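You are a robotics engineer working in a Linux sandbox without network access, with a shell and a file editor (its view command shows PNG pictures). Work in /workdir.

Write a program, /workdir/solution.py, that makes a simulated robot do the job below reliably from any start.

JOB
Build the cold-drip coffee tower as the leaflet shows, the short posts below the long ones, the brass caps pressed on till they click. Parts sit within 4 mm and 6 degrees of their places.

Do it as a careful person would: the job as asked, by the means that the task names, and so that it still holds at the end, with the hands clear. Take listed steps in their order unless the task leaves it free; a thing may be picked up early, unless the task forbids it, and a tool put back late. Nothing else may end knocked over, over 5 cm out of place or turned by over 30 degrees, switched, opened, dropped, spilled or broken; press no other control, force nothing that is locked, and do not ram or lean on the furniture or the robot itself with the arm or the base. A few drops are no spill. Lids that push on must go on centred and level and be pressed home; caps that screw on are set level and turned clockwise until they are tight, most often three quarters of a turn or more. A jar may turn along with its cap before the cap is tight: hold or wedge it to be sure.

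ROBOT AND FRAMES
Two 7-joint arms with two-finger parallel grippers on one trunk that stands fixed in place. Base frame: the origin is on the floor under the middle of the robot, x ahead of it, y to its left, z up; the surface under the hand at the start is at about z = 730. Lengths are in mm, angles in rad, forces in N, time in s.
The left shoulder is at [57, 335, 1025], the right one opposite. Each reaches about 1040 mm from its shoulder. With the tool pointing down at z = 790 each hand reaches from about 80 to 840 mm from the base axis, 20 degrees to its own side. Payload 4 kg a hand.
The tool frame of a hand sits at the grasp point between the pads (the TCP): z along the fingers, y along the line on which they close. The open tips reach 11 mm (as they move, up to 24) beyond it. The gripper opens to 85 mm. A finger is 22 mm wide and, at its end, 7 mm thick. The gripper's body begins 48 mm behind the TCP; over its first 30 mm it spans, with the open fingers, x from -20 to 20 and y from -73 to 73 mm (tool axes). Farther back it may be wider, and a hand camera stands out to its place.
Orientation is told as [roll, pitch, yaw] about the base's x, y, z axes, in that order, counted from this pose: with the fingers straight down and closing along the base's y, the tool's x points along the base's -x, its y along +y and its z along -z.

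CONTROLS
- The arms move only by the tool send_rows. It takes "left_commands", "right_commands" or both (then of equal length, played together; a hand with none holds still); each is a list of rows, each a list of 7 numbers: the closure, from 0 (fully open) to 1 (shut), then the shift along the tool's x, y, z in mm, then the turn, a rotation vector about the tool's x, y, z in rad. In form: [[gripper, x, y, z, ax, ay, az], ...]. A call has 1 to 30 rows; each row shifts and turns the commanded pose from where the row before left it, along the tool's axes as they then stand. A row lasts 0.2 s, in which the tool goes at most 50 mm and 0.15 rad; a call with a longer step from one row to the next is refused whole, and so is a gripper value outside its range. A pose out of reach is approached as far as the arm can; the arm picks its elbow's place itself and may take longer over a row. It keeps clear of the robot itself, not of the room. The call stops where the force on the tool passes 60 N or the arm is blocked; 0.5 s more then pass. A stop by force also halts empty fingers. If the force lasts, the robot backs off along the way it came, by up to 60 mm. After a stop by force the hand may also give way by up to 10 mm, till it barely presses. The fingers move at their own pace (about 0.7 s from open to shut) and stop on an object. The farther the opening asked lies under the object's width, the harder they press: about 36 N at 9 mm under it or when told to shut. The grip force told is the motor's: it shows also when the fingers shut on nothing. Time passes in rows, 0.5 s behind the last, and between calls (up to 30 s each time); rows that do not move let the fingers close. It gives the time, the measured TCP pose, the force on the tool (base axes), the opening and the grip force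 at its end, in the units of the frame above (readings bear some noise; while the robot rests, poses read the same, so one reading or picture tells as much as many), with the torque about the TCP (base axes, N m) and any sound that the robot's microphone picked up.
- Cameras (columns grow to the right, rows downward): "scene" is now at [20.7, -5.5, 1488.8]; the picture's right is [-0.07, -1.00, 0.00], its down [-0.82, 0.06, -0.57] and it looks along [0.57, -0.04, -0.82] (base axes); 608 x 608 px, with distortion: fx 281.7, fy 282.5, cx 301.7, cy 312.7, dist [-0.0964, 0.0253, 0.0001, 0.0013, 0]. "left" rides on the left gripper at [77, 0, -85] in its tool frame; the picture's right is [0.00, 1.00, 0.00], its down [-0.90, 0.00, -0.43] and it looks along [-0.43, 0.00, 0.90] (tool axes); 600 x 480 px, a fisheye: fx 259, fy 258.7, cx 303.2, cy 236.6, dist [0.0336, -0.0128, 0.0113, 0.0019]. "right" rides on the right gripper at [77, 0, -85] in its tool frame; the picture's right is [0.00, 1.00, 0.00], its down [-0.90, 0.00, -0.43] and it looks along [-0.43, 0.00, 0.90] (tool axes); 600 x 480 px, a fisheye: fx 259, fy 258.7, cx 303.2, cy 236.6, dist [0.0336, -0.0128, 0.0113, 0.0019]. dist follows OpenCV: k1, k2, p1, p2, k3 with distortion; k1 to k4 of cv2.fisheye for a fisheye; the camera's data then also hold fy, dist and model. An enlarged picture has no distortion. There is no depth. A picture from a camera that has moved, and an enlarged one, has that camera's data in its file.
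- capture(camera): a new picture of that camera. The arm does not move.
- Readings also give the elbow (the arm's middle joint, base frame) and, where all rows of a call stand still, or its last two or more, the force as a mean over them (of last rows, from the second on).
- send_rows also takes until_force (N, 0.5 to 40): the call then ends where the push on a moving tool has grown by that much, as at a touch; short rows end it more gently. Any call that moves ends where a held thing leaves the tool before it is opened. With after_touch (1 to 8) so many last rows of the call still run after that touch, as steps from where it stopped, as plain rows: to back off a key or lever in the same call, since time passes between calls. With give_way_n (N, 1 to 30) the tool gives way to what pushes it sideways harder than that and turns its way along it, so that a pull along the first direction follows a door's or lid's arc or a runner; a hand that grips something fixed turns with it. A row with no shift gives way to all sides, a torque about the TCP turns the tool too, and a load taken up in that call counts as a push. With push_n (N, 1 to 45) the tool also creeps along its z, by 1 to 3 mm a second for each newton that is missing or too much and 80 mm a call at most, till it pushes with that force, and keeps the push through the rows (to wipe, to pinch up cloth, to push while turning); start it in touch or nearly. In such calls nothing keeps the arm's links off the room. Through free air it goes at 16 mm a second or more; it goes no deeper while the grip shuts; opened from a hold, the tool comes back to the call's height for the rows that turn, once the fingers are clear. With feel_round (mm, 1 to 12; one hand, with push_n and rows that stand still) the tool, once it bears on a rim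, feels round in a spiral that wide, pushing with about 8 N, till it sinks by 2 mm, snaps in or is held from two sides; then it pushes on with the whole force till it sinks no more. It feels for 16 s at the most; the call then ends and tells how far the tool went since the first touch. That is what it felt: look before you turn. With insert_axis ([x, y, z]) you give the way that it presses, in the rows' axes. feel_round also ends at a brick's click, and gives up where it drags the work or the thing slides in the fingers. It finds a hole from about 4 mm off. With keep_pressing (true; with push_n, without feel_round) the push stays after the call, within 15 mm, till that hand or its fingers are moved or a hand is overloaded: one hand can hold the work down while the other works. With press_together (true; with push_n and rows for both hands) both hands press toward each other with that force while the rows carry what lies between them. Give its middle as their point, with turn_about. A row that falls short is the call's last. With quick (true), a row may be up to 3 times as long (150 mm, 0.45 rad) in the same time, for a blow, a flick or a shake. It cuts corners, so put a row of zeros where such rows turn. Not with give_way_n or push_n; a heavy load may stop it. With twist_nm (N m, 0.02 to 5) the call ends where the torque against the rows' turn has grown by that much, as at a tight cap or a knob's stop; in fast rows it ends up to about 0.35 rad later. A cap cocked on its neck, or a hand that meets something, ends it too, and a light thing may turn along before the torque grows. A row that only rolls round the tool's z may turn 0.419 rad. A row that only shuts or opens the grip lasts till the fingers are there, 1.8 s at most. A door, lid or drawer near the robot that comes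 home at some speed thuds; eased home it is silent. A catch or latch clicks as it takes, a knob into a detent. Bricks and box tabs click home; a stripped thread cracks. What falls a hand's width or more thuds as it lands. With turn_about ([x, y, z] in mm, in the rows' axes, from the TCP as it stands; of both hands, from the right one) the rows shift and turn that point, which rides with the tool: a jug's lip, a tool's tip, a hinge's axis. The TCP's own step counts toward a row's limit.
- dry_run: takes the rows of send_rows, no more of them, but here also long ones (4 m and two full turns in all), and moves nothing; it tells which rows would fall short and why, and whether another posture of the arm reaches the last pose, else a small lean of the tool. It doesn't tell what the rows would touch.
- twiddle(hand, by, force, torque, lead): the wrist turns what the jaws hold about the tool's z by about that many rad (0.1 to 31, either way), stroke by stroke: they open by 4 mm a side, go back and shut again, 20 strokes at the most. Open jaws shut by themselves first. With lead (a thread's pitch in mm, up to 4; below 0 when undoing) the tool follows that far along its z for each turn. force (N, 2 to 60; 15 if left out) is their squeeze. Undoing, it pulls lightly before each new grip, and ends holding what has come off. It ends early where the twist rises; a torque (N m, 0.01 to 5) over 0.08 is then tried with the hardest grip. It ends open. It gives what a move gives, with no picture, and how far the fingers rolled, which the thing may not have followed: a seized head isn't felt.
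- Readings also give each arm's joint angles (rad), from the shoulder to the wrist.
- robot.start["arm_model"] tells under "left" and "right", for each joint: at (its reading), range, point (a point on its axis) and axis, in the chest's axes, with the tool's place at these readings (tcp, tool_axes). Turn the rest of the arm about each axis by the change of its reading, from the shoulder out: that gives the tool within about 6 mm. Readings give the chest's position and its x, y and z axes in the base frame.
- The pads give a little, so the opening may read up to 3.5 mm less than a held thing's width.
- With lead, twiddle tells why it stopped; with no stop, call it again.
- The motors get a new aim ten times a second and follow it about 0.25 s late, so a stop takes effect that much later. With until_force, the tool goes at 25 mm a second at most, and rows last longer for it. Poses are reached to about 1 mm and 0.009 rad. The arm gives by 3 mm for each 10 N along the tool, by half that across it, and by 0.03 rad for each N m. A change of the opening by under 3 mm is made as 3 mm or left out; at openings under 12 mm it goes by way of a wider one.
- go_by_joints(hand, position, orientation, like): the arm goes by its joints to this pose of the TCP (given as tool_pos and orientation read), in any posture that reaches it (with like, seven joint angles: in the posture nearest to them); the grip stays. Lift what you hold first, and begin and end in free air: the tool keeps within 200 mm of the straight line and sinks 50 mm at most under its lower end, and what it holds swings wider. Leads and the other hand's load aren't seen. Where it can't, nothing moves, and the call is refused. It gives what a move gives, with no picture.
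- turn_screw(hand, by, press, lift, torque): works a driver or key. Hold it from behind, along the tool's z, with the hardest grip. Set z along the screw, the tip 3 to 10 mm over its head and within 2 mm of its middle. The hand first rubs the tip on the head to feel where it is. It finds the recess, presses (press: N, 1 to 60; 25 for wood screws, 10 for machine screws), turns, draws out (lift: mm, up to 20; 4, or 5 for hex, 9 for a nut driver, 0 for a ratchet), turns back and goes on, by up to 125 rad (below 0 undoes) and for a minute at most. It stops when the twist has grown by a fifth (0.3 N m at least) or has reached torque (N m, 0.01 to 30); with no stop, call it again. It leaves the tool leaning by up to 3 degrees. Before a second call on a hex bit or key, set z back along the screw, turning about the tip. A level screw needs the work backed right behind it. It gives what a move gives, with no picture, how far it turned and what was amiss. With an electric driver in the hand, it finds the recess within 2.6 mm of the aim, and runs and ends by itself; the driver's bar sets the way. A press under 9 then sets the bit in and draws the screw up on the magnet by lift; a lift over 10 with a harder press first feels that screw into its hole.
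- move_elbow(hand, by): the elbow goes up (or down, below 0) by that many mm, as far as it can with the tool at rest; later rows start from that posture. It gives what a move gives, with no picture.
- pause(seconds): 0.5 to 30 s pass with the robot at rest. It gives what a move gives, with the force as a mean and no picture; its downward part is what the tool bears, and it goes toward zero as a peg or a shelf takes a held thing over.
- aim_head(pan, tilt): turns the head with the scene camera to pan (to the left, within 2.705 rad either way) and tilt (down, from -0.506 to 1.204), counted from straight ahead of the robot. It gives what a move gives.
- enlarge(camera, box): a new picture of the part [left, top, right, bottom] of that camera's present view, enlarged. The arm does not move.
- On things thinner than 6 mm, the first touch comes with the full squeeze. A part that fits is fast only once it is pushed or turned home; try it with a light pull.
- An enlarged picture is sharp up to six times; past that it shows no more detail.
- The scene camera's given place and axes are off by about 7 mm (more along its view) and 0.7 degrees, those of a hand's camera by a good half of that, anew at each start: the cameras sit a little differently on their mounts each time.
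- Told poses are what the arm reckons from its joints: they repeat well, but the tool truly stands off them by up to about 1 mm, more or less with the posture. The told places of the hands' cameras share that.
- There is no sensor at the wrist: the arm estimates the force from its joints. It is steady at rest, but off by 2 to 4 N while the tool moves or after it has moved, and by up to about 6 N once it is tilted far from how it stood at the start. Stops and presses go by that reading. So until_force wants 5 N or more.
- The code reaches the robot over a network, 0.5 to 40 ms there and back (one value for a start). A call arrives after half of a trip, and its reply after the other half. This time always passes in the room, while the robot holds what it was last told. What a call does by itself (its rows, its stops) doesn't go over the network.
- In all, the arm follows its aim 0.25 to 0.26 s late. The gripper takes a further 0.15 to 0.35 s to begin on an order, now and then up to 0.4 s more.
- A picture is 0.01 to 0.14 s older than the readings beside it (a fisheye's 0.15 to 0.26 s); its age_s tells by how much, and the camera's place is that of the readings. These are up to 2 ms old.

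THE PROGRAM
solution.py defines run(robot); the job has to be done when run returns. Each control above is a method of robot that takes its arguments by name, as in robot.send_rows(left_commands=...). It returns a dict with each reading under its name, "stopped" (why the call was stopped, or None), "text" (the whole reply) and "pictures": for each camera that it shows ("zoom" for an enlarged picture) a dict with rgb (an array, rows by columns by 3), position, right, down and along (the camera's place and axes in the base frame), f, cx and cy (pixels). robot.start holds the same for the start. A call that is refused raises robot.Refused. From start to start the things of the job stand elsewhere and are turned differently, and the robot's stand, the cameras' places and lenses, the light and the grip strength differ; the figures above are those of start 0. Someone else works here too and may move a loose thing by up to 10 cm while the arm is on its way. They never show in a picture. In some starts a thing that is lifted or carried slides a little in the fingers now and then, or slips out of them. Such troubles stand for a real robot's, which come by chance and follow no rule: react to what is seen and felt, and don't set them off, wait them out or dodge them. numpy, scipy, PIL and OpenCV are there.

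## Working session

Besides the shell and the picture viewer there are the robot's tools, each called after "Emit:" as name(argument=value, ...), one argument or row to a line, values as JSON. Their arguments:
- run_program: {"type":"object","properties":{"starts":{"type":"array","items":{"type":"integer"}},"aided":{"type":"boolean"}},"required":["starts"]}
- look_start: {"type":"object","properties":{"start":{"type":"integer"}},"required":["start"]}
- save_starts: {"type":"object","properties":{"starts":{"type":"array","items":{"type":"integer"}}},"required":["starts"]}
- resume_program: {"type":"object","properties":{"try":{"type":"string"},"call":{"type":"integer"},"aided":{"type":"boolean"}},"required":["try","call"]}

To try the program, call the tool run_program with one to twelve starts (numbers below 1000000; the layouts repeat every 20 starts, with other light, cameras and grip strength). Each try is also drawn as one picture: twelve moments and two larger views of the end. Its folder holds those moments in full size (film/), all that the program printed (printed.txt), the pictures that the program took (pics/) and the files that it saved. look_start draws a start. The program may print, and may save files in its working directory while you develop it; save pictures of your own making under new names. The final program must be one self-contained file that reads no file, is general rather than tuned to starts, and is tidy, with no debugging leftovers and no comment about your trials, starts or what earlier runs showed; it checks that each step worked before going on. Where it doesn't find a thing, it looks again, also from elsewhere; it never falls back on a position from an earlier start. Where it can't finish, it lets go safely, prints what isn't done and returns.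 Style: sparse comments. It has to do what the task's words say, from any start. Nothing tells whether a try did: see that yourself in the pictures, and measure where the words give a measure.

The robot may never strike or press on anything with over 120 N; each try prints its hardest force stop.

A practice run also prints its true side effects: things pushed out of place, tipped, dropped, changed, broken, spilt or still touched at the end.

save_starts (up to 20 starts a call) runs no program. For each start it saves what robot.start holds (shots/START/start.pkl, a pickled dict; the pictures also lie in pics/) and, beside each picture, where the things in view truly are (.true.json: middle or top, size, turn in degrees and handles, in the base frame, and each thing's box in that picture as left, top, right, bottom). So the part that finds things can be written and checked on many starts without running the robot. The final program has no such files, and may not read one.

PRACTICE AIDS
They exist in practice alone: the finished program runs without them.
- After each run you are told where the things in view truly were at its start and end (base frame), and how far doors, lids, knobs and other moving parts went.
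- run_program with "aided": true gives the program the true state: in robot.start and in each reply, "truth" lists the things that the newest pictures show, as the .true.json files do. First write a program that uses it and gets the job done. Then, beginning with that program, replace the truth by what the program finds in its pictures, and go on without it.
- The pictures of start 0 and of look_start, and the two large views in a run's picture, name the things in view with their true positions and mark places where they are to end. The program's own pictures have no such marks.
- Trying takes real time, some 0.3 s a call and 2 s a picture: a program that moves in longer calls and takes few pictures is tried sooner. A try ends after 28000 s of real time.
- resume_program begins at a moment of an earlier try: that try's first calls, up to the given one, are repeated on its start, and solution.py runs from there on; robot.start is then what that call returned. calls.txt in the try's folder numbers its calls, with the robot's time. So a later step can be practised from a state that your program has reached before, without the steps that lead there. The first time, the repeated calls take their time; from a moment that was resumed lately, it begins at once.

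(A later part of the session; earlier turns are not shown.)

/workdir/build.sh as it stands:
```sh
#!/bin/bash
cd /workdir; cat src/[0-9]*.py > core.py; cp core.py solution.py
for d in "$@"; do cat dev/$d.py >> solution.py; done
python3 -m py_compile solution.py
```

```bash
cd /workdir && cat src/5_finding.py
```

```text
# ---------------------------------------------------------------- finding things on the table

PLAN_STEP = 4.0
PLAN = np.stack(np.meshgrid(np.arange(180, 1400, PLAN_STEP), np.arange(-800, 800, PLAN_STEP), TABLE_Z,
                            indexing='ij'), -1)[:, :, 0]


def above(value, limit, softness):
    return 0.5 + 0.5 * np.tanh((value - limit) / softness)


def materials(view):
    """How much each pixel looks like each material, judged against the table's blue."""
    colours = log_colours(cv2.GaussianBlur(np.float32(view.picture['rgb']), (0, 0), 1.2))
    pixels = view.project(PLAN)
    seen = sample(colours, pixels)[view.shows(pixels)]
    seen = seen[seen[:, 2] > np.percentile(seen[:, 2], 30)]
    blue = seen[:, 1] - seen[:, 0]
    red, blue, light = np.moveaxis(colours - np.median(seen[blue > np.percentile(blue, 80)], 0), -1, 0)
    warm, yellow = above(red, 0.25, 0.05), above(-blue, 1.05 * red, 0.07)
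    brass = above(-blue, 0.62, 0.08) * above(-blue, 1.5 * red, 0.1)
    table = above(blue - red, -0.17, 0.05)
    size = int(0.12 * view.picture['f']) | 1
    around = cv2.blur(table * blue, (size, size)) / (cv2.blur(table, (size, size)) + 1e-3)
    return {'table': table, 'dark': warm * (1 - yellow), 'pale': warm * yellow * (1 - brass), 'brass': brass,
            'white': (1 - table) * (1 - warm) * above(light, 0.1, 0.1),
            'glass': above(around - blue, 0.025, 0.025) * above(blue - red, -0.26, 0.04)}


def largest_patch(mask, opening):
    mask = cv2.morphologyEx(mask.astype(np.uint8), cv2.MORPH_OPEN, np.ones((opening, opening), np.uint8))
    count, labels, stats, _ = cv2.connectedComponentsWithStats(mask)
    if count < 2:
        return np.zeros((0, 2), np.float32)
    return np.float32(PLAN[labels == 1 + stats[1:, cv2.CC_STAT_AREA].argmax()][:, :2])


def on_plan(view, image):
    pixels = view.project(PLAN)
    return sample(np.float32(image), pixels) * view.shows(pixels)


def find_table(view):
    """The middle of the table's top as a pose, and its half sizes."""
    patch = largest_patch(cv2.blur(on_plan(view, materials(view)['table']), (3, 3)) > 0.5, 3)
    if len(patch) * PLAN_STEP ** 2 < 1e5:
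        raise Trouble('the table is not in sight')
    yaw = (np.radians(cv2.minAreaRect(patch)[2]) + np.pi / 4) % (np.pi / 2) - np.pi / 4
    local = patch @ turn(2, yaw)[:2, :2]
    low, high = np.percentile(local, [0.2, 99.8], axis=0)
    low[0] = np.percentile(local[(local[:, 1] < low[1] + 60) | (local[:, 1] > high[1] - 60), 0], 0.5)
    return spun(yaw) @ pose([*(low + high) / 2, TABLE_Z]), (high - low) / 2 + PLAN_STEP / 2


def within(frame, half, points, margin=0.0):
    return (np.abs(carry(inverse(frame), points)[..., :2]) < half[:2] + margin).all(-1)


def find_leaflet(view, table):
    """A box round the standing leaflet, or None."""
    white = cv2.morphologyEx(on_plan(view, materials(view)['white']), cv2.MORPH_CLOSE, np.ones((9, 9))) > 0.4
    patch = largest_patch(white & within(*table, PLAN, -10), 3)
    if len(patch) * PLAN_STEP ** 2 < 6000:
        return None
    corners = cv2.convexHull(patch)[:, 0]
    sides = np.roll(corners, -1, 0) - corners
    sides = unit(sides[np.abs(sides[:, 1]) > 2 * np.abs(sides[:, 0])])
    axes = [turn(2, np.arctan(-x / y)) for x, y in sides]
    front = min(axes, key=lambda a: (patch @ a[:2, 0]).mean() - (patch @ a[:2, 0]).min())
    local = patch @ front[:2, :2]
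    foot = local[:, 0].min()
    left, right = np.percentile(local[local[:, 0] < foot + 80, 1], [100, 0])
    return pose(front @ [foot + 95, (left + right) / 2, TABLE_Z], front), np.array([103, (left - right) / 2 + 10, 320])


RACK_SLOTS = [(shape, np.array([x, y, 14.0]))
              for shape, x in ((LONG_POST, 30), (SHORT_POST, -30)) for y in (-60, 0, 60)]
RACK_HALF, BLOCK_HALF = np.array([55, 85, 14.0]), np.array([70, 32, 38.0])
BLOCK_HOLE, FLASK_RISE, VALVE_RISE = 37.0, 26.0, 6.0
FULL_TURN = np.arange(0, 2 * np.pi, np.pi / 10)


class Finder:
    """Looks for shapes in one view; what has been found is blanked out for later searches."""
    STEP = 2.5

    def __init__(self, view, table, leaflet):
        self.view, self.found = view, []
        self.maps, self.edges = materials(view), edge_field(view, 0.9, 1.2)
        self.wood = self.maps['pale'] + self.maps['brass']
        x, y = (np.arange(-half, half, self.STEP) for half in table[1])
        self.grid = np.stack(np.meshgrid(x, y, 0, indexing='ij'), -1)[:, :, 0]
        self.table = table[0]
        self.places = carry(self.table, self.grid.reshape(-1, 3))
        if leaflet:
            frame, (deep, wide, high) = leaflet
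            wedge = [(x, y, z) for y in np.linspace(10 - wide, wide - 10, 9)
                     for x, z in ((8 - deep, 0), (0, high), (deep - 8, 0))]
            self.blank(carry(frame, np.array(wedge)), self.maps)

    def blank(self, points, materials_):
        shadow = cv2.convexHull(np.int32(np.clip(self.view.project(points), -5000, 5000)))
        for name in materials_:
            cv2.fillConvexPoly(self.maps[name], shadow, 0)

    def claim(self, part):
        self.found.append(part)
        covered = [name for name in self.maps if (name == 'glass') == (part.shape.material == 'glass')]
        for radius, low, high in part.shape.hull:
            rims = np.vstack([circle(radius + 1, z, 8)[0] for z in (low, high)])
            self.blank(carry(part.frame, rims), covered)

    def read(self, image, points):
        pixels = self.view.project(points.reshape(-1, 3))
        values = [sample(image, some[None])[0] for some in np.array_split(pixels, len(pixels) // 30000 + 1)]
        return (np.concatenate(values) * self.view.shows(pixels)).reshape(points.shape[:-1])

    def nearby(self, image, points, reach):
        """The mean of an image round each point."""
        size = 2 * int(reach * self.view.scale(points.mean(0))) + 1
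        return self.read(cv2.blur(image, (size, size)), points)

    def scores(self, shape, rest, places):
        """Fit of colour and outline for a shape that rests so at each of the places."""
        scores, probes = np.zeros(len(places)), carry(rest, shape.balls()[:, :3])
        material = self.maps[shape.material]
        some = np.flatnonzero(self.nearby(material, places + probes.mean(0), shape.radius) > 0.08)
        for other in self.found:
            if not is_lying(other.frame):
                room = other.shape.radius + min(shape.radius, 23) - 5
                some = some[(np.linalg.norm(places[some, :2] - other.frame[:2, 3], axis=1) > room)
                            | (np.abs(places[some, 2] - other.middle[2]) > other.shape.height / 2 + 30)]
        if not len(some):
            return scores
        colour = self.read(material, places[some, None] + probes[::1 + len(probes) // 50]).mean(1)
        some, colour = some[colour > 0.25], colour[colour > 0.25]
        tiles = np.round(places[some, :2] / 70) @ [1, 1000]
        for tile in np.unique(tiles):
            frames, tint = shifted(rest, places[some[tiles == tile]]), colour[tiles == tile]
            points, tangents = outline(shape, frames[tint.argmax()], self.view, spacing=10)
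            if len(points) >= 8:
                scores[some[tiles == tile]] = match(self.view, self.edges, frames, points, tangents) * np.sqrt(tint)
        return scores

    def best(self, shape, rests, places, false_spots=()):
        """The best score and pose among all these resting poses and places; spots that have misled count less."""
        found, trust = [(0.0, None)], np.ones(len(places))
        for spot in false_spots:
            trust[np.linalg.norm(places[:, :2] - spot[:2], axis=1) < 12] *= 0.55
        for rest in rests if len(places) else ():
            scores = self.scores(shape, rest, places) * trust
            found.append((scores.max(), shifted(rest, places[scores.argmax()])))
        return max(found, key=lambda f: f[0])

    def denies(self, part, others):
        """Whether the part's place is in plain sight and the part is not there."""
        clear, whole = (len(outline(part.shape, part.frame, self.view, some)[0]) for some in (others, ()))
        framed = self.view.shows(self.view.project(carry(part.frame, part.shape.balls()[:, :3])), 10).all()
        past_fingers = in_sight(self.view.eye, part.middle[None], self.view.balls)[0]
        if not framed or not past_fingers or clear < max(0.7 * whole, 8):
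            return False
        middle = part.middle * [1, 1, 0]
        score, _ = self.best(part.shape, [shifted(part.frame, -middle)], middle + level_grid(7.5, 2.5))
        return score < 0.8 * part.shape.telling

    def rack(self, slots):
        """The best score and pose of the rack, going by the posts in these slots."""
        maps = {shape: np.float32(self.scores(shape, pose(slot * UP), self.places)).reshape(self.grid.shape[:2])
                for shape, slot in dict(slots).items()}
        found = []
        for yaw in np.arange(0, 2 * np.pi, 0.03):
            total = sum(cv2.warpAffine(maps[shape], np.c_[np.eye(2), -(turn(2, yaw) @ slot)[1::-1] / self.STEP],
                                       self.grid.shape[1::-1]) for shape, slot in slots)
            place = self.grid.reshape(-1, 3)[total.argmax()]
            found.append((total.max() / len(slots), self.table @ pose(place, turn(2, yaw))))
        return max(found, key=lambda f: f[0])

    def block(self, flask):
        """The pose of the block that the flask stands in; the flask is at its +x end."""
        frames = pose([*flask.frame[:2, 3], TABLE_Z]) @ spun(np.arange(0, 2 * np.pi, 0.03)) @ pose([-BLOCK_HOLE, 0, 0])
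        long, wide, high = BLOCK_HALF
        sides = [(x, y, high) for x in np.arange(-long, 10, 5) for y in (-wide, wide)]
        end = [(-long, y, high) for y in np.arange(-wide, wide, 5)]
        points, tangents = np.array(sides + end), np.array([(1, 0, 0)] * len(sides) + [(0, 1, 0)] * len(end))
        wood = self.read(self.wood, carry(frames, np.vstack([points * [0.9, 0.8, z] for z in (0.2, 1)]))).mean(1)
        return frames[(wood + 0.5 * match(self.view, self.edges, frames, points, tangents)).argmax()]


class Room:
    """What is known of the table and the things on it."""
    ORDER = [BASE, SHELF, SHELF, VALVE, FILTER, STOPPER, FLASK, CYLINDER, CARAFE, CAP, CAP, CAP]

    def __init__(self):
        self.table = self.leaflet = self.rack = self.block = None
        self.posts = [Part(shape, None, lost=True) for shape, _ in RACK_SLOTS]
        self.parts = self.posts + [Part(shape, None, lost=True) for shape in self.ORDER]
        self.base = self.parts[len(self.posts)]
        self.false_spots = {part.shape: [] for part in self.parts}      # where a close look did not find such a part
        self.hunches = {}                                               # each lost part's best score and pose so far

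    def standing(self, *but):
        return [p for p in self.parts if not p.lost and not p.held and p not in but]

    def furnish(self, view):
        self.table = find_table(view)
        self.leaflet = find_leaflet(view, self.table)

    def obstacles(self, *but, arms=np.zeros((0, 4)), top=True):
        frame, (deep, wide) = self.table
        wall = frame @ pose([0, -wide - 508, 0])
        boxes = [(wall, [2000, 500, 2000]), (wall @ spun(-0.012), [2000, 500, 2000]),
                 (frame @ pose([deep + 500, 0, 0]), [500, 2000, 2000]),
                 (frame @ pose([0, wide + 520, -300]), [deep, 500, 330]), (pose([-20, 0, 900]), [130, 190, 700])]
        boxes += [(frame @ pose([0, 0, -50]), [deep, wide, 50])] if top else []
        boxes += [self.leaflet] if self.leaflet else []
        boxes += [box for box in ((self.rack, RACK_HALF), (self.block, BLOCK_HALF)) if box[0] is not None]
        cylinders = [(p.frame, *c) for p in self.standing(*but) for c in p.shape.hull]
        pegs = [] if self.base.frame is None else list(self.base.frame @ pose(POST_PLACES + BASE_TOP * UP))
        pegs += [] if self.rack is None else [self.rack @ pose(slot) for _, slot in RACK_SLOTS]
        return Obstacles(boxes, cylinders + [(peg, 5, 0, PEG_LENGTH) for peg in pegs], arms)

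    def tops(self):
        """The places on the base, the shelves and the rack where a dropped part may lie."""
        disc = level_grid(85, Finder.STEP)
        tops = [carry(p.frame, disc + UP * (BASE_TOP if p is self.base else SHELF_THICKNESS))
                for p in self.standing() if p.shape.flat]
        if self.rack is not None:
            board = level_grid(102, Finder.STEP)
            tops.append(carry(self.rack, board[within(pose(), RACK_HALF, board)] + UP * RACK_HALF[2]))
        return np.vstack([np.zeros((0, 3)), *tops])

    def tower(self):
        """The base and the short posts on it as one part."""
        posts = [Body(post_profile(100), carry(inverse(self.base.frame), p.frame[None, :3, 3])[0])
                 for p in self.posts if p.built and p.shape is SHORT_POST]
        hull = [(BASE.radius, 0, 120)] if posts else BASE.hull
        return Part(replace(BASE, bodies=BASE.bodies + posts, hull=hull), self.base.frame)

    def put(self, part, frame, rough=False):
        """Notes where a part has been found; the base takes along what is built on it."""
        if part is self.base and part.frame is not None:
            frame = turned_like(frame, part.frame)
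            for other in self.parts:
                if other.built:
                    other.frame = frame @ inverse(part.frame) @ other.frame
        part.frame, part.lost, part.rough = frame, False, rough

    def confirm(self, part, frame, fit):
        """Takes over what a close look has measured, or gives the part up for lost."""
        if fit < part.shape.convincing:
            part.lost = True
            self.false_spots[part.shape].append(part.middle)
            raise Trouble(f'the {part.shape.name} is not where it was')
        part.frame, part.rough = frame, False

    def take_stock(self, view, recheck=True):
        """Searches a wide view for the lost parts and, on a recheck, for those that are not at their places."""
        finder = Finder(view, self.table, self.leaflet)

        def is_doubtful(part):
            loose = not part.held and not part.built
            return loose and (part.lost or (recheck and finder.denies(part, self.standing(part))))

        racked = [(p, slot) for p, slot in zip(self.posts, RACK_SLOTS) if not p.taken]
        if len(racked) > 2 and sum(is_doubtful(p) for p, _ in racked) > 1:
            score, frame = finder.rack([slot for _, slot in racked])
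            if score > 0.3:
                self.rack = frame
                for part, (_, slot) in racked:
                    self.put(part, frame @ pose(slot))
        doubtful = [part for part in self.parts if is_doubtful(part)]
        missing = self.search_all(finder, doubtful, self.standing(*doubtful))
        dropped = [part for part in missing if part.taken]
        if dropped:
            finder = Finder(view, self.table, self.leaflet)
            finder.places = self.tops()
            self.search_all(finder, dropped, [p for p in self.standing(*missing) if not p.shape.flat])
        self.seat_valve()

    def search_all(self, finder, wanted, known):
        """Searches among the known parts for the wanted ones, and gives those still missing."""
        for part in known:
            finder.claim(part)
        for upset in (False, True):
            wanted = [part for part in wanted if not self.search_for(finder, part, upset)]
        return wanted

    def seat_valve(self):
        """A valve that shows at the block's second hole stands in it."""
        valve = next(p for p in self.parts if p.shape is VALVE)
        if self.block is not None and not valve.lost and not valve.taken \
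                and apart(valve.frame, self.block @ pose([-BLOCK_HOLE, 0, 0])) < 35:
            valve.frame = raised(valve.frame, TABLE_Z + VALVE_RISE - valve.frame[2, 3])

    def search_for(self, finder, part, upset):
        """Looks for a part in its usual attitude, or upset; tells whether it was found."""
        shape, places, rests = part.shape, finder.places, resting_poses(part.shape)
        if not part.lost:
            places = places[np.linalg.norm(places[:, :2] - part.middle[:2], axis=1) < 130]
        if not len(places) or (upset and (part.frame is None or shape.flat)):
            return False
        if (shape is CAP) == upset:
            options = [(rests[:1], places)]
            if shape is FLASK:
                on_wood = finder.nearby(finder.wood, places + UP * BLOCK_HALF[2], 40) > 0.12
                options.append(([pose(UP * FLASK_RISE)], places[on_wood]))
            if part in self.posts and self.rack is not None:
                slots = np.vstack([slot + level_grid(2.5, 2.5) for _, slot in RACK_SLOTS])
                options.append((rests[:1], carry(self.rack, slots)))
        else:
            fallen = [spun(yaw) @ rest for rest in rests[1:] for yaw in (FULL_TURN if is_lying(rest) else [0])]
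            if part.taken and self.block is not None:
                places = places[~within(self.block, BLOCK_HALF, places)]
            options = [(fallen, places)]
        found = [finder.best(shape, *option, self.false_spots[shape]) for option in options]
        score, frame = found[-1] if found[-1][0] >= shape.telling else found[0]
        if score < shape.telling:
            if score > self.hunches.get(part, [0.4 * shape.telling])[0]:
                self.hunches[part] = score, frame
            return False
        if shape.flat:
            frame = match_posts(shape, frame, finder.view, 3, finder.found)
        misled = any(np.linalg.norm(spot - Part(shape, frame).middle) < 25 for spot in self.false_spots[shape])
        self.put(part, frame, rough=part.taken or upset or misled)
        if shape is FLASK and not part.taken and frame[2, 3] > TABLE_Z + 9 and not is_lying(frame):
            self.block = finder.block(part)
        finder.claim(part)
        return True
```

```bash
cd /workdir && cat runs/037_start130/log.txt; cat show.py; sed -n 1,140p src/4_shapes.py
```

```text
    TRUE new place #73 short post [430. 115. 808.] tilt 0 from nearest 61
    TRUE new place #73 short post [420.  56. 808.] tilt 0 from nearest 60
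    TRUE new place #73 long post [489. 106. 828.] tilt 0 from nearest 60
    TRUE new place #73 long post [480.  47. 828.] tilt 0 from nearest 60
    TRUE new place #73 round shelf [ 687. -337.  736.] tilt 0 from nearest 453
    TRUE new place #73 brass cap [473. 277. 739.] tilt 90 from nearest 62
    !! FOUND 4s 73 glass carafe [ 624.2 -154.8  741.9] moved [ 30.5 -25.3 -73.6] rot [-0.   0.1  0.1] 0.53 0.52 0.47 0.51 0.50 0.49 ERR [ 12.2  -8.8 -28.1] tilt 31/31
  #74 t191 r rows15 [ 40.1  31.6 -53. ] [10] at [ 581.5 -125.2  914.1] F [-4. -0. -4.] gap 46.5 g42  
!! call 74 Trouble: the glass carafe slid in the fingers.
Traceback (most recent call last):
  File "solution.py", line 2413, in run
    try: _run(robot)
         ~~~~^^^^^^^
  File "solution.py", line 2262, in run
    builder.build()
    ~~~~~~~~~~~~~^^
  File "solution.py", line 2427, in <lambda>
    b.build = lambda: persist(partial(b.do_step, 0))
                      ~~~~~~~^^^^^^^^^^^^^^^^^^^^^^^
  File "solution.py", line 2253, in persist
    return action(attempt)
  File "solution.py", line 2426, in <lambda>
    b.do_step = lambda number, attempt: arm.check_load() if number == 0 and not attempt else real(number, attempt)
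                                                                                             ~~~~^^^^^^^^^^^^^^^^^
  File "solution.py", line 2402, in do_step
    save(self, '%d%s' % (number, '_%d' % attempt if attempt else '')); return _do_step(self, number, attempt)
    ~~~~^^^^^^^^^^^^^^^^^^^^^^^^^^^^^^^^^^^^^^^^^^^^^^^^^^^^^^^^^^^^^
  File "solution.py", line 2391, in save
    with open('state_%s.pkl' % name, 'wb') as f: P(f).dump((N[0], b))
                                                 ~~~~~~~~~^^^^^^^^^^^
AttributeError: Can't get local object 'resumed.<locals>.<lambda>'
END real 26 clock 190.7 {'pause': [1.0, 2.0], 'enlarge': [1.0, 2.0], 'send_rows': [1.0, 6.0]}
"""show.py RUN n n n ... : draws the fits on those views (n+ = no overlay)"""
from viz import *
import sys,glob
def items(f):
    with open(f,'rb') as g:
        while True:
            try: yield pickle.load(g)
            except EOFError: return
def rundir(r): return sorted(glob.glob('/workdir/runs/%s*'%r))[-1]
def views(r):
    out={}
    for d in items(rundir(r)+'/views.pkl'): out[d['n']]=d
    return out
def view(d):
    p=dict(d['pic']);p['rgb']=cv2.imdecode(p['rgb'],1);v=View(p,d['fix'],d['balls'].astype(float));v.tool=d['tool'];v.parts=[Part(SH[n],f) for n,f in d['parts']];return v
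if __name__=='__main__':
    V=views(sys.argv[1]);F=list(items(rundir(sys.argv[1])+'/fits.pkl'));ims=[]
    for a in sys.argv[2:]:
        n=int(a.strip('+'));v=view(V[n]);ps=[Part(SH[f[1]],f[3]) for f in F if n in f[0]] if '+' not in a else []
        oth=[p for p in v.parts if not any(q.shape is p.shape and np.linalg.norm(q.frame[:3,3]-p.frame[:3,3])<30 for q in ps)]
        ims.append(draw(v,ps,oth+ps,stretch=True))
    mont('my/a.png',ims,min(3,len(ims)))
# ---------------------------------------------------------------- the parts' shapes

class Body:
    """A turned solid. Its profile runs up the outside; a third number marks a visible crease."""
    GRAIN = 0.25

    def __init__(self, profile, centre=(0, 0, 0)):
        self.corners = np.array([p[:2] for p in profile], float)
        self.creases = [len(p) > 2 for p in profile]
        self.centre = np.array(centre, float)
        self.low = self.corners[:, 1].min() - 1
        cells = np.round((self.corners - [0, self.low]) / self.GRAIN).astype(np.int32)
        filled = cv2.fillPoly(np.zeros(cells.max(0)[::-1] + 4, np.uint8), [cells], 1)
        self.filled = cv2.erode(filled, np.ones((3, 3), np.uint8)).astype(bool)

    def contains(self, points):
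        p = points - self.centre
        rows, columns = self.filled.shape
        return self.filled[np.clip((p[..., 2] - self.low) / self.GRAIN + 0.5, 0, rows - 1).astype(int),
                           np.clip(np.hypot(p[..., 0], p[..., 1]) / self.GRAIN + 0.5, 0, columns - 1).astype(int)]

    def edges(self, eye, step):
        """Points and tangents of the silhouette and creases as seen from eye."""
        eye = eye - self.centre
        reach, bearing = max(np.hypot(*eye[:2]), 1e-6), np.arctan2(eye[1], eye[0])
        normals = np.diff(self.corners, axis=0)[:, ::-1] * [1, -1]
        found = []
        for i in range(1, len(self.corners) - 1):
            r, z = self.corners[i]
            points, tangents, angles = circle(r, z, step)
            facing = np.outer(reach * np.cos(angles - bearing) - r, normals[i - 1:i + 1, 0]) \
                + (eye[2] - z) * normals[i - 1:i + 1, 1]
            convex = np.linalg.det(normals[i - 1:i + 1]) > 0
            keep = (convex & (facing.prod(1) < 0)) | self.creases[i]
            found.append((points[keep], tangents[keep]))
            (r1, z1), (out, up) = self.corners[i + 1], normals[i]
            if out > 0 and abs(r - up * (eye[2] - z) / out) < reach:
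                half = np.arccos((r - up * (eye[2] - z) / out) / reach)
                count = round(np.hypot(r1 - r, z1 - z) / step)
                t = (np.arange(count)[:, None] + 0.5) / max(count, 1)
                for angle in (bearing - half, bearing + half):
                    a, b = (np.array([u * np.cos(angle), u * np.sin(angle), v]) for u, v in ((r, z), (r1, z1)))
                    found.append((a + t * (b - a), np.tile(unit(b - a), (count, 1))))
        return np.vstack([f[0] for f in found]) + self.centre, np.vstack([f[1] for f in found])


def circle(radius, z, step):
    angles = np.linspace(0, 2 * np.pi, int(np.clip(2 * np.pi * radius / step, 14, 140)), endpoint=False)
    c, s = np.cos(angles), np.sin(angles)
    return np.c_[radius * c, radius * s, z + 0 * c], np.c_[-s, c, 0 * c], angles


@dataclass(eq=False)
class Shape:
    name: str
    material: str
    bodies: list
    hull: list                                      # cylinders (radius, low, high) that enclose it
    holes: list = field(default_factory=list)       # (place, radius) of further round edges

    @property
    def height(self):
        return self.hull[-1][2]

    @property
    def radius(self):
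        return max(h[0] for h in self.hull)

    @property
    def size(self):
        """How far it reaches from its middle."""
        return np.hypot(self.radius, self.height / 2)

    @property
    def flat(self):
        """Whether it is a plate with three post places."""
        return self.radius > 50

    @property
    def telling(self):
        """The search score above which a find is believed."""
        scores = {'glass': 0.18, 'brass': 0.45, 'white': 0.37, 'pale': 0.35, 'dark': 0.28 if self.flat else 0.42}
        return scores[self.material]

    @property
    def convincing(self):
        """The fit in a close view above which the part is taken to be there."""
        return {'glass': 0.25, 'pale': 0.4}.get(self.material, 0.5)

    @property
    def solid(self):
        return Obstacles(cylinders=[(pose(), *cylinder) for cylinder in self.hull])

    def lowest(self, frames):
        """The height of its lowest point in these poses."""
        (r, z), tilt = self.bodies[0].corners.T, tilt_of(frames)[..., None]
        return frames[..., 2, 3] + (z * np.cos(tilt) - r * np.sin(tilt)).min(-1)

    def edges(self, eye, step):
        found = [body.edges(eye, step) for body in self.bodies]
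        for place, radius in self.holes:
            points, tangents, _ = circle(radius, 0, step / 2)
            found.append((points + place, tangents))
        return np.vstack([f[0] for f in found]), np.vstack([f[1] for f in found])

    def balls(self):
        """Balls that cover the part, for planning while it is held."""
        found = []
        for radius, low, high in self.hull:
            size = max(min(radius, (high - low) / 2, 14), 3)
            ring = circle(radius - size, 0, 1.3 * size)[0] if radius > size + 1 else np.zeros((1, 3))
            for z in np.linspace(low + size, high - size, int((high - low) / (1.5 * size)) + 1):
                found += [(x, y, z, size + 1) for x, y, _ in ring]
        return np.array(found)


BASE_TOP, PEG_LENGTH, PIN_LENGTH, SHELF_THICKNESS = 20.0, 18.0, 28.0, 12.0
POST_PLACES = 64 * turn(2, np.arange(3) * THIRD)[:, :, 0]


def pin_profile(low, top):
    return [(5, low), (5, top - 1.6, 1), (3.4, top, 1), (0, top)]


def post_profile(length):
    return [(0, 0), (9, 0), (10, 1), (10, length - 0.4), (9.8, length, 1)] + pin_profile(length, length + PIN_LENGTH)


def post_shape(name, length):
    return Shape(name, 'pale', [Body(post_profile(length))], [(10, 0, length), (5, length, length + PIN_LENGTH)])


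BASE = Shape('tower base', 'dark', [
    Body([(0, 0), (86.5, 0), (88, 1.5), (88, 17.6), (87.3, 19.3), (85.6, 20), (0, 20)]),
    Body([(34.7, 20), (38, 20), (38, 24, 1), (34.7, 24, 1), (34.7, 20)]),
    *[Body([(0, 20)] + pin_profile(20, 38), p) for p in POST_PLACES]], [(88, 0, 24)])
SHELF = Shape('round shelf', 'dark', [
    Body([(19.5, 6), (19.5, 0, 1), (83.5, 0), (85, 1.5), (85, 10), (84.4, 11.4), (83, 12), (19.5, 12, 1), (19.5, 6)])],
    [(85, 0, 12)], [(p + 12 * UP, 5.6) for p in POST_PLACES])
SHORT_POST, LONG_POST = post_shape('short post', 100), post_shape('long post', 140)
```

```bash
cd /workdir && ./build.sh >/dev/null; python3 show.py 037 73 73+ && sed -n 140,482p src/4_shapes.py
```

```text
SHORT_POST, LONG_POST = post_shape('short post', 100), post_shape('long post', 140)
CARAFE = Shape('glass carafe', 'glass', [
    Body([(0, 0), (32.5, 0), (34.4, 1.5), (34.4, 32.8), (20.5, 67), (20.5, 78), (24.3, 85.3, 1), (21.7, 85.3, 1),
          (18, 78), (18, 67), (31.5, 33), (31.5, 3), (0, 3)])], [(34, 0, 46), (29, 46, 60), (23.5, 60, 86)])
CYLINDER = Shape('glass cylinder', 'glass', [
    Body([(0, 0), (18.7, 0), (18.7, 12), (26.8, 12), (26.8, 89.3, 1), (24.3, 89.3, 1), (24.3, 15, 1), (0, 15)])],
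    [(19, 0, 12), (27, 12, 90)])
FLASK = Shape('water flask', 'glass', [
    Body([(0, 0), (14.8, 0), (14.8, 11.7), (21, 11.7), (35.5, 35.6), (35.5, 69), (21.5, 96.5), (21.5, 110, 1),
          (19, 110, 1), (19, 96.5), (33, 69), (33, 35.6), (19, 15), (0, 15)])],
    [(15, 0, 12), (30, 12, 24), (36, 24, 82), (29, 82, 95), (21.5, 95, 110)])
FILTER = Shape('coffee filter', 'white', [
    Body([(0, 0), (23, 0), (23, 4), (22.5, 4.5), (2, 4.5), (2, 70), (6.9, 70), (6.9, 83.3), (5.2, 85), (0, 85)])],
    [(23, 0, 4), (2, 4, 70), (7, 70, 85)])
VALVE = Shape('drip valve', 'brass', [
    Body([(0, 0), (2, 0), (4.5, 8), (4.5, 20), (17.5, 20), (19, 21.5), (19, 32), (26, 32), (26, 47.4), (25.4, 48),
          (15.6, 48, 1), (15.6, 35), (0, 35)])], [(15, 0, 20), (19, 20, 32), (26, 32, 48)])
STOPPER = Shape('flask stopper', 'dark', [
    Body([(0, 0), (17.5, 0), (18.5, 1), (18.5, 8), (25, 8), (25, 13.4), (24.4, 14), (7, 14, 1), (7, 28.5), (5, 30.5),
          (0, 30.5)])], [(18.5, 0, 8), (25, 8, 14), (7, 14, 30)])
CAP = Shape('brass cap', 'brass', [
    Body([(0, 18), (5.4, 18), (5.4, 0, 1), (9.4, 0, 1), (9.4, 20), (7.5, 24.5), (3.8, 26), (0, 26.5)])],
    [(9.5, 0, 26.5)])


@dataclass(eq=False)
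class Part:
    shape: Shape
    frame: np.ndarray
    lost: bool = False      # it is not at its frame, or has none yet
    rough: bool = False     # it may lie otherwise than its frame has it
    taken: bool = False     # it has been in a hand
    held: bool = False
    built: bool = False

    @property
    def middle(self):
        return self.frame[:3, 3] + self.frame[:3, 2] * self.shape.height / 2

    def turned(self, angles):
        """Its poses when turned about the upright through its middle."""
        return pose(self.middle) @ spun(angles) @ pose(-self.middle) @ self.frame


def resting_poses(shape):
    """The poses in which a shape can lie still with its middle over the origin; standing comes first."""
    corners = shape.bodies[0].corners - [0, shape.height / 2]
    hull = cv2.convexHull(np.float32(np.vstack([corners, corners * [-1, 1]])))[:, 0]
    tilts = [0.0]
    for a, b in zip(hull, np.roll(hull, -1, 0)):
        along = unit(b - a)
        out = along[::-1] * [1, -1]
        if out[0] > -1e-6 and out[1] > -0.99 and a @ along < 3 and b @ along > -3 and (b - a) @ along > 9:
            tilts.append(np.arctan2(out[0], -out[1]))
    return [tipped(shape, tilt) for tilt in sorted(tilts)]


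def tipped(shape, tilt):
    """The pose of a shape that touches the ground, tilted toward x, with its middle over the origin."""
    frame = pose(axes=turn(1, tilt)) @ pose(-UP * shape.height / 2)
    return raised(frame, -shape.lowest(frame))


# ---------------------------------------------------------------- fitting shapes to pictures

RAY_STEPS = np.r_[0.8, 1.5, 2.5, np.arange(4, 30, 2), np.arange(30, 200, 4)]


def hidden(points, eye, parts):
    """Which points the opaque ones among the parts hide from the eye."""
    rays, covered = unit(eye - points), np.zeros(len(points), bool)
    for part in parts:
        if part.shape.material != 'glass':
            middle, size = part.middle - points, part.shape.size
            near = np.linalg.norm(np.cross(middle, rays), axis=1) < size
            begin = np.maximum((middle * rays).sum(1) - size, 0)[near, None]
            along = np.minimum(begin + RAY_STEPS, np.linalg.norm(eye - points[near], axis=1)[:, None])
            local = carry(inverse(part.frame), points[near, None] + along[..., None] * rays[near, None])
            for body in part.shape.bodies:
                covered[near] |= body.contains(local).any(1)
    return covered


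def silhouette(shape, eye, step):
    """The edge points and tangents that a shape shows to an eye, all in its own frame."""
    points, tangents = shape.edges(eye, np.clip(step, 0.7, 8))
    foreshortened = np.cumsum(np.linalg.norm(np.cross(tangents, unit(eye - points)), axis=1))
    keep = np.diff(np.round(foreshortened), prepend=0) > 0
    keep[keep] = ~hidden(points[keep], eye, [Part(shape, pose())])
    return points[keep], tangents[keep]


def outline(shape, frame, view, others=(), spacing=7):
    """The part of a shape's silhouette that a view shows, in the shape's own frame."""
    step = spacing / view.scale(Part(shape, frame).middle)
    points, tangents = silhouette(shape, carry(inverse(frame), view.eye[None])[0], step)
    world = carry(frame, points)
    keep = view.shows(view.project(world), 6) & in_sight(view.eye, world, view.balls)
    keep[keep] = ~hidden(world[keep], view.eye, others)
    return points[keep], tangents[keep]


def in_picture(view, frame, points, tangents):
    """Pixel places and unit normals of edge points."""
    pixels = view.project(carry(frame, points))
    along = unit(view.project(carry(frame, points + 0.1 * tangents)) - pixels)
    return pixels, along[..., ::-1] * [1, -1]


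def edge_field(view, sharp, spread, floor=5):
    """Edge directions as doubled angles, weighted by how far they stand above the grain."""
    image = cv2.GaussianBlur(view.image, (0, 0), sharp)
    gx, gy = cv2.Sobel(image, cv2.CV_32F, 1, 0), cv2.Sobel(image, cv2.CV_32F, 0, 1)
    power = (gx * gx + gy * gy).sum(2)
    doubled = np.dstack([(gx * gx - gy * gy).sum(2), 2 * (gx * gy).sum(2)])
    doubled /= (power + floor * np.median(power[view.picture['rgb'].max(2) > 45]) + 1e-3)[..., None]
    return cv2.GaussianBlur(doubled, (0, 0), spread)


def match(view, field_, frames, points, tangents):
    """How well the outline lies on the picture's edges, for each of many poses."""
    scores = []
    for some in np.array_split(frames, len(frames) // 2000 + 1):
        pixels, n = in_picture(view, some, points, tangents)
        c, s = np.moveaxis(sample(field_, pixels), -1, 0)
        agree = c * (n[..., 0] ** 2 - n[..., 1] ** 2) + 2 * s * n[..., 0] * n[..., 1]
        scores.append((agree * view.shows(pixels)).mean(1))
    return np.concatenate(scores)


def nearest_edges(view, pixels, normals, reach):
    """For each point the offset along its normal of the likeliest edge, and how clear that is."""
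    offsets = np.arange(-reach - 1.5, reach + 1.6, 0.5)
    line = pixels[:, None] + offsets[:, None] * normals[:, None]
    beside = normals[:, None, ::-1] * [1, -1]
    colours = sum(sample(view.image, line + k * beside) for k in (-3, -1.5, 0, 1.5, 3)) / 5
    slope = np.linalg.norm(colours[:, 4:] - colours[:, :-4], axis=2)
    offsets = offsets[2:-2]
    peak = (slope[:, 1:-1] >= slope[:, :-2]) & (slope[:, 1:-1] > slope[:, 2:])
    worth = peak * np.sqrt(slope[:, 1:-1]) * np.exp(-(offsets[1:-1] / reach) ** 2)
    k, rows = worth.argmax(1) + 1, np.arange(len(pixels))
    a, b, c = slope[rows, k - 1], slope[rows, k], slope[rows, k + 1]
    found = offsets[k] + 0.25 * np.clip((a - c) / np.minimum(a - 2 * b + c, -1e-6), -1, 1)
    return found, peak.any(1) * b ** 2 / (b ** 2 + (2.5 * view.grain) ** 2)


def rate(shape, frame, views, others=()):
    """How well a pose's outline fits close views: near 0 where there is nothing, 1 at best."""
    total, length = 0.0, 1e-6
    for view in views:
        points, tangents = outline(shape, frame, view, others)
        if len(points) >= 8:
            scale = view.scale(carry(frame, points).mean(0))
            edges = edge_field(view, np.clip(0.25 * scale, 0.7, 2.5), 0.5)
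            total += match(view, edges, frame[None], points, tangents)[0] * len(points) / scale
            length += len(points) / scale
    return total / length


def refine(shape, frame, views, sigmas, pivot=None, others=()):
    """Moves a pose onto the pictures' edges, by shifts and turns of the given sizes in pivot's frame, and rates it."""
    pivot = frame if pivot is None else pivot
    local, sigmas = inverse(pivot) @ frame, np.asarray(sigmas, float)
    free, step = np.flatnonzero(sigmas), np.zeros(6)
    for reach in (2.5, 1.8, 1.2, 0.8, 0.6, 0.5):
        trials, rows = np.array([pivot @ nudge(step + 0.01 * sigmas * np.eye(6)[k]) @ local for k in free]), []
        for view in views:
            points, tangents = outline(shape, frame, view, others)
            if len(points) >= 8:
                pixels, normals = in_picture(view, frame, points, tangents)
                scale = view.scale(carry(frame, points).mean(0))
                misses, clear = nearest_edges(view, pixels, normals, max(reach * scale, 1.5))
                slack = np.full(len(points), max(0.4 * reach * scale, 0.5))
                slopes = ((view.project(carry(trials, points)) - pixels) * normals).sum(-1).T / 0.01
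                rows.append(np.c_[misses, clear / (1 + 0.15 * scale) ** 2, slack, slopes])
        if not rows:
            return frame, 0.0
        rows, change = np.vstack(rows), np.zeros(len(free))
        (misses, trust, slack), slopes = rows[:, :3].T, rows[:, 3:]
        for _ in range(6):
            weights = trust / (1 + ((misses - slopes @ change) / slack) ** 2)
            change = np.linalg.solve(slopes.T * weights @ slopes + np.eye(len(free)),
                                     slopes.T * weights @ misses - step[free] / sigmas[free])
        step[free] += change * sigmas[free]
        frame = pivot @ nudge(step) @ local
    return frame, rate(shape, frame, views, others)


def search(shape, frames, shifts, view, step, others=(), count=3):
    """The distinct poses whose outlines fit best, among all the frames moved by all the shifts."""
    scale = view.scale(frames[0][:3, 3])
    edges, found = edge_field(view, np.clip(0.3 * scale, 0.7, 2), max(0.45 * step * scale, 0.5)), []
    for frame in frames:
        points, tangents = outline(shape, frame, view, others, spacing=12)
        if len(points) >= 8:
            trials = shifted(frame, shifts)
            scores = match(view, edges, trials, points, tangents) * len(points) / (len(points) + 8)
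            found += [(scores[k], trials[k]) for k in np.argsort(-scores)[:40]]
    marks, chosen = np.array([[0, 0, 0], [0, 0, shape.height], [shape.radius / 2, 0, 0]]), []
    for _, frame in sorted(found, key=lambda f: -f[0]):
        if len(chosen) < count and all(np.abs(carry(frame - other, marks)).max() > 1.6 * step for other in chosen):
            chosen.append(frame)
    return chosen or [frames[0]]


def best_fit(fits):
    return max(fits, key=lambda f: f[1])


def level_grid(reach, step):
    x, y = np.meshgrid(*[np.arange(-reach, reach + 1e-6, step)] * 2)
    return np.stack([x, y, 0 * x], -1)[np.hypot(x, y) <= reach + 1e-6]


def settle(part, view, reach, others, sigmas=(2, 2, 0, 0, 0, 0.05), turns=(0,)):
    """The pose of a resting part in a close view, within reach of its frame, and how well it fits."""
    shape, step = part.shape, 1.0 if reach < 6 else 1.5
    depths = np.outer(np.arange(-sigmas[2], sigmas[2] + 1) * 4, unit(part.middle - view.eye))
    frames = shifted(part.turned(np.array(turns))[:, None], depths).reshape(-1, 4, 4)
    sigmas = np.multiply(sigmas, [1, 1, 1, 1, 1, is_lying(part.frame) or shape.flat])
    return best_fit(refine(shape, frame, [view], sigmas, pose(Part(shape, frame).middle), others)
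                    for frame in search(shape, frames, level_grid(reach, step), view, step, others))


def shows_bore(view, frame):
    """Whether a cap's dark bore is seen where this pose has its open end."""
    rings = (view.project(carry(frame, circle(radius, 0, 1)[0])) for radius in (3, 7.5))
    bore, rim = (np.median(sample(view.image, ring[None])[..., 1]) for ring in rings)
    return rim > 1.4 * bore


def match_posts(shape, frame, view, reach, others):
    """A plate's pose, turned so that its three post places fit the view."""
    frames = frame @ spun(np.arange(-THIRD / 2, THIRD / 2, 0.03))
    return search(shape, frames, level_grid(reach, 1.5), view, 1.5, others)[0]


def locate(part, view, reach, others, sigmas=(2, 2, 0, 0, 0, 0.05)):
    """Like settle, for a part that may be turned any way."""
    shape, turns = part.shape, np.arange(0, 2 * np.pi, 0.16) if is_lying(part.frame) else (0,)
    frame, fit = settle(part, view, reach, others, sigmas, turns)
    if shape.flat:
        frame = match_posts(shape, frame, view, 1.5, others)
        return refine(shape, frame, [view], sigmas, pose(frame[:3, 3]), others)
    if shape is CAP and is_lying(frame):
        other_way = settle(Part(CAP, frame), view, 6, others, sigmas, np.pi + np.array([-0.1, 0, 0.1]))
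        facing, averted = sorted([(frame, fit), other_way], key=lambda f: f[0][:3, 2] @ (view.eye - frame[:3, 3]))
        return facing if facing[1] > averted[1] - 0.15 or shows_bore(view, facing[0]) else averted
    return frame, fit


# ---------------------------------------------------------------- fitting a shape in any attitude

POLAR_STEP = np.radians(6)


def attitude(shape, middles, axes):
    """Poses with these middles and axes; their x axes point downward."""
    turns = turn(2, np.arctan2(axes[..., 1], axes[..., 0])) @ turn(1, np.arccos(np.clip(axes[..., 2], -1, 1)))
    return pose(middles - axes * shape.height / 2, turns)


class Matcher:
    """Scores a shape in any attitude near a place, on those edges of a view that other parts do not explain."""

    def __init__(self, shape, place, view, others):
        self.shape, self.view, self.scale = shape, view, view.scale(place)
        eyes = turn(1, np.arange(31) * POLAR_STEP)[:, :, 2] * np.linalg.norm(view.eye - place) + UP * shape.height / 2
        self.outlines = [silhouette(shape, eye, shape.size / 7) for eye in eyes]
        free = np.ones(view.image.shape[:2], np.uint8)
        for other in others:
            for pixel in view.project(carry(other.frame, outline(other.shape, other.frame, view, others, 4)[0])):
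                cv2.circle(free, tuple(np.int32(pixel)), int(self.scale + 3), 0, -1)
        self.edges = edge_field(view, np.clip(0.3 * self.scale, 0.7, 2), 0.5, floor=15) * free[..., None]

    def scores(self, middles, axes, spread):
        edges, scores = cv2.GaussianBlur(self.edges, (0, 0), spread * self.scale), np.zeros(len(middles))
        sight = unit(self.view.eye - middles)
        cosine = np.clip((sight * axes).sum(1, keepdims=True), -1, 1)
        across = unit(sight - cosine * axes)
        frames = pose(middles - axes * self.shape.height / 2, np.stack([across, np.cross(axes, across), axes], -1))
        kinds = np.round(np.arccos(cosine[:, 0]) / POLAR_STEP).astype(int)
        for k in np.unique(kinds):
            scores[kinds == k] = match(self.view, edges, frames[kinds == k], *self.outlines[k])
        return scores


def first_guesses(part, rng, count=30000):
    """Middles and axes round a part's: near its own attitude, in any, and at rest."""
    shape, spread = part.shape, 8 + part.shape.size / 8
    rests = np.array(resting_poses(shape))
    rests = spun(rng.uniform(0, 2 * np.pi, count)) @ rests[rng.integers(len(rests), size=count)]
    middles = part.middle + rng.normal(0, spread, (2 * count, 3))
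    middles[count:, 2] = shape.lowest(part.frame) + rests[:, 2, 3] + rests[:, 2, 2] * shape.height / 2
    axes = unit(rng.normal(size=(count, 3)) + rng.choice([-5, 0, 0, 0, 5], (count, 1)) * part.frame[:3, 2])
    return middles, np.vstack([axes, rests[:, :3, 2]])


def likely_poses(part, views, others, obstacles):
    """Distinct poses near a part's own, bred by how well they fit all the views."""
    shape, size, rng = part.shape, part.shape.size, np.random.default_rng(0)
    matchers = [Matcher(shape, part.middle, view, others) for view in views]
    spine = np.outer([0.2, 0.5, 0.8], UP * shape.height)
    middles, axes = first_guesses(part, rng)
    for spread in np.array([3, 2.5, 2, 1.5, 1.1, 0.8, 0.6]) * (0.6 + size / 100):
        frames = attitude(shape, middles, axes)
        room = obstacles.distance(carry(frames, spine), 10).min(1)
        free = np.minimum(shape.lowest(frames) - TABLE_Z + 2, room) > -spread
        middles, axes = middles[free], axes[free]
        order = np.argsort(-sum(np.sqrt(np.maximum(m.scores(middles, axes, spread), 0) + 0.02) for m in matchers))
        cells = np.round(np.c_[middles, axes * size][order] / (3 * spread + 3))
        best = order[np.sort(np.unique(cells, axis=0, return_index=True)[1])[:150]]
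        parents, jitter = (middles[best], axes[best]), np.tile(np.r_[0, np.full(69, spread)], len(best))[:, None]
        middles = np.repeat(parents[0], 70, 0) + 1.2 * jitter * rng.normal(size=(len(jitter), 3))
        axes = unit(np.repeat(parents[1], 70, 0) + 1.6 * jitter / size * rng.normal(size=(len(jitter), 3)))
    chosen = []
    for middle, axis in zip(*parents):
        distinct = all(np.linalg.norm(middle - m) + size * np.linalg.norm(axis - a) > 10 for m, a in chosen)
        if distinct and len(chosen) < 5:
            chosen.append((middle, axis))
    return [attitude(shape, middle, axis) for middle, axis in chosen + [(m, -a) for m, a in chosen[:2]]]


def pin_down(part, views, others, obstacles):
    """The pose of a part that may lie in any attitude, from views of several sides, and how well it fits."""
    shape = replace(part.shape, holes=[])

    def polish(frame):
        return refine(shape, frame, views, (3, 3, 3, 0.05, 0.05, 0), frame @ pose(UP * shape.height / 2), others)

    guesses = [part.frame] + likely_poses(Part(shape, part.frame), views, others, obstacles)
    frame, fit = best_fit(polish(polish(frame)[0]) for frame in guesses)
    middle, axis = Part(shape, frame).middle, frame[:3, 2]
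    if shape.flat and axis @ (unit(views[0].eye - middle) + UP) < 0:
        axis = -axis
    frame = attitude(shape, middle, axis)
    for rest in resting_poses(shape):
        if abs(tilt_of(rest) - tilt_of(frame)) < 0.045:
            frame = attitude(shape, middle, turn(2, np.arctan2(axis[1], axis[0])) @ rest[:3, 2])
    over_table = shape.lowest(frame) - TABLE_Z
    return raised(frame, -over_table if over_table < 2 else 0), fit
```

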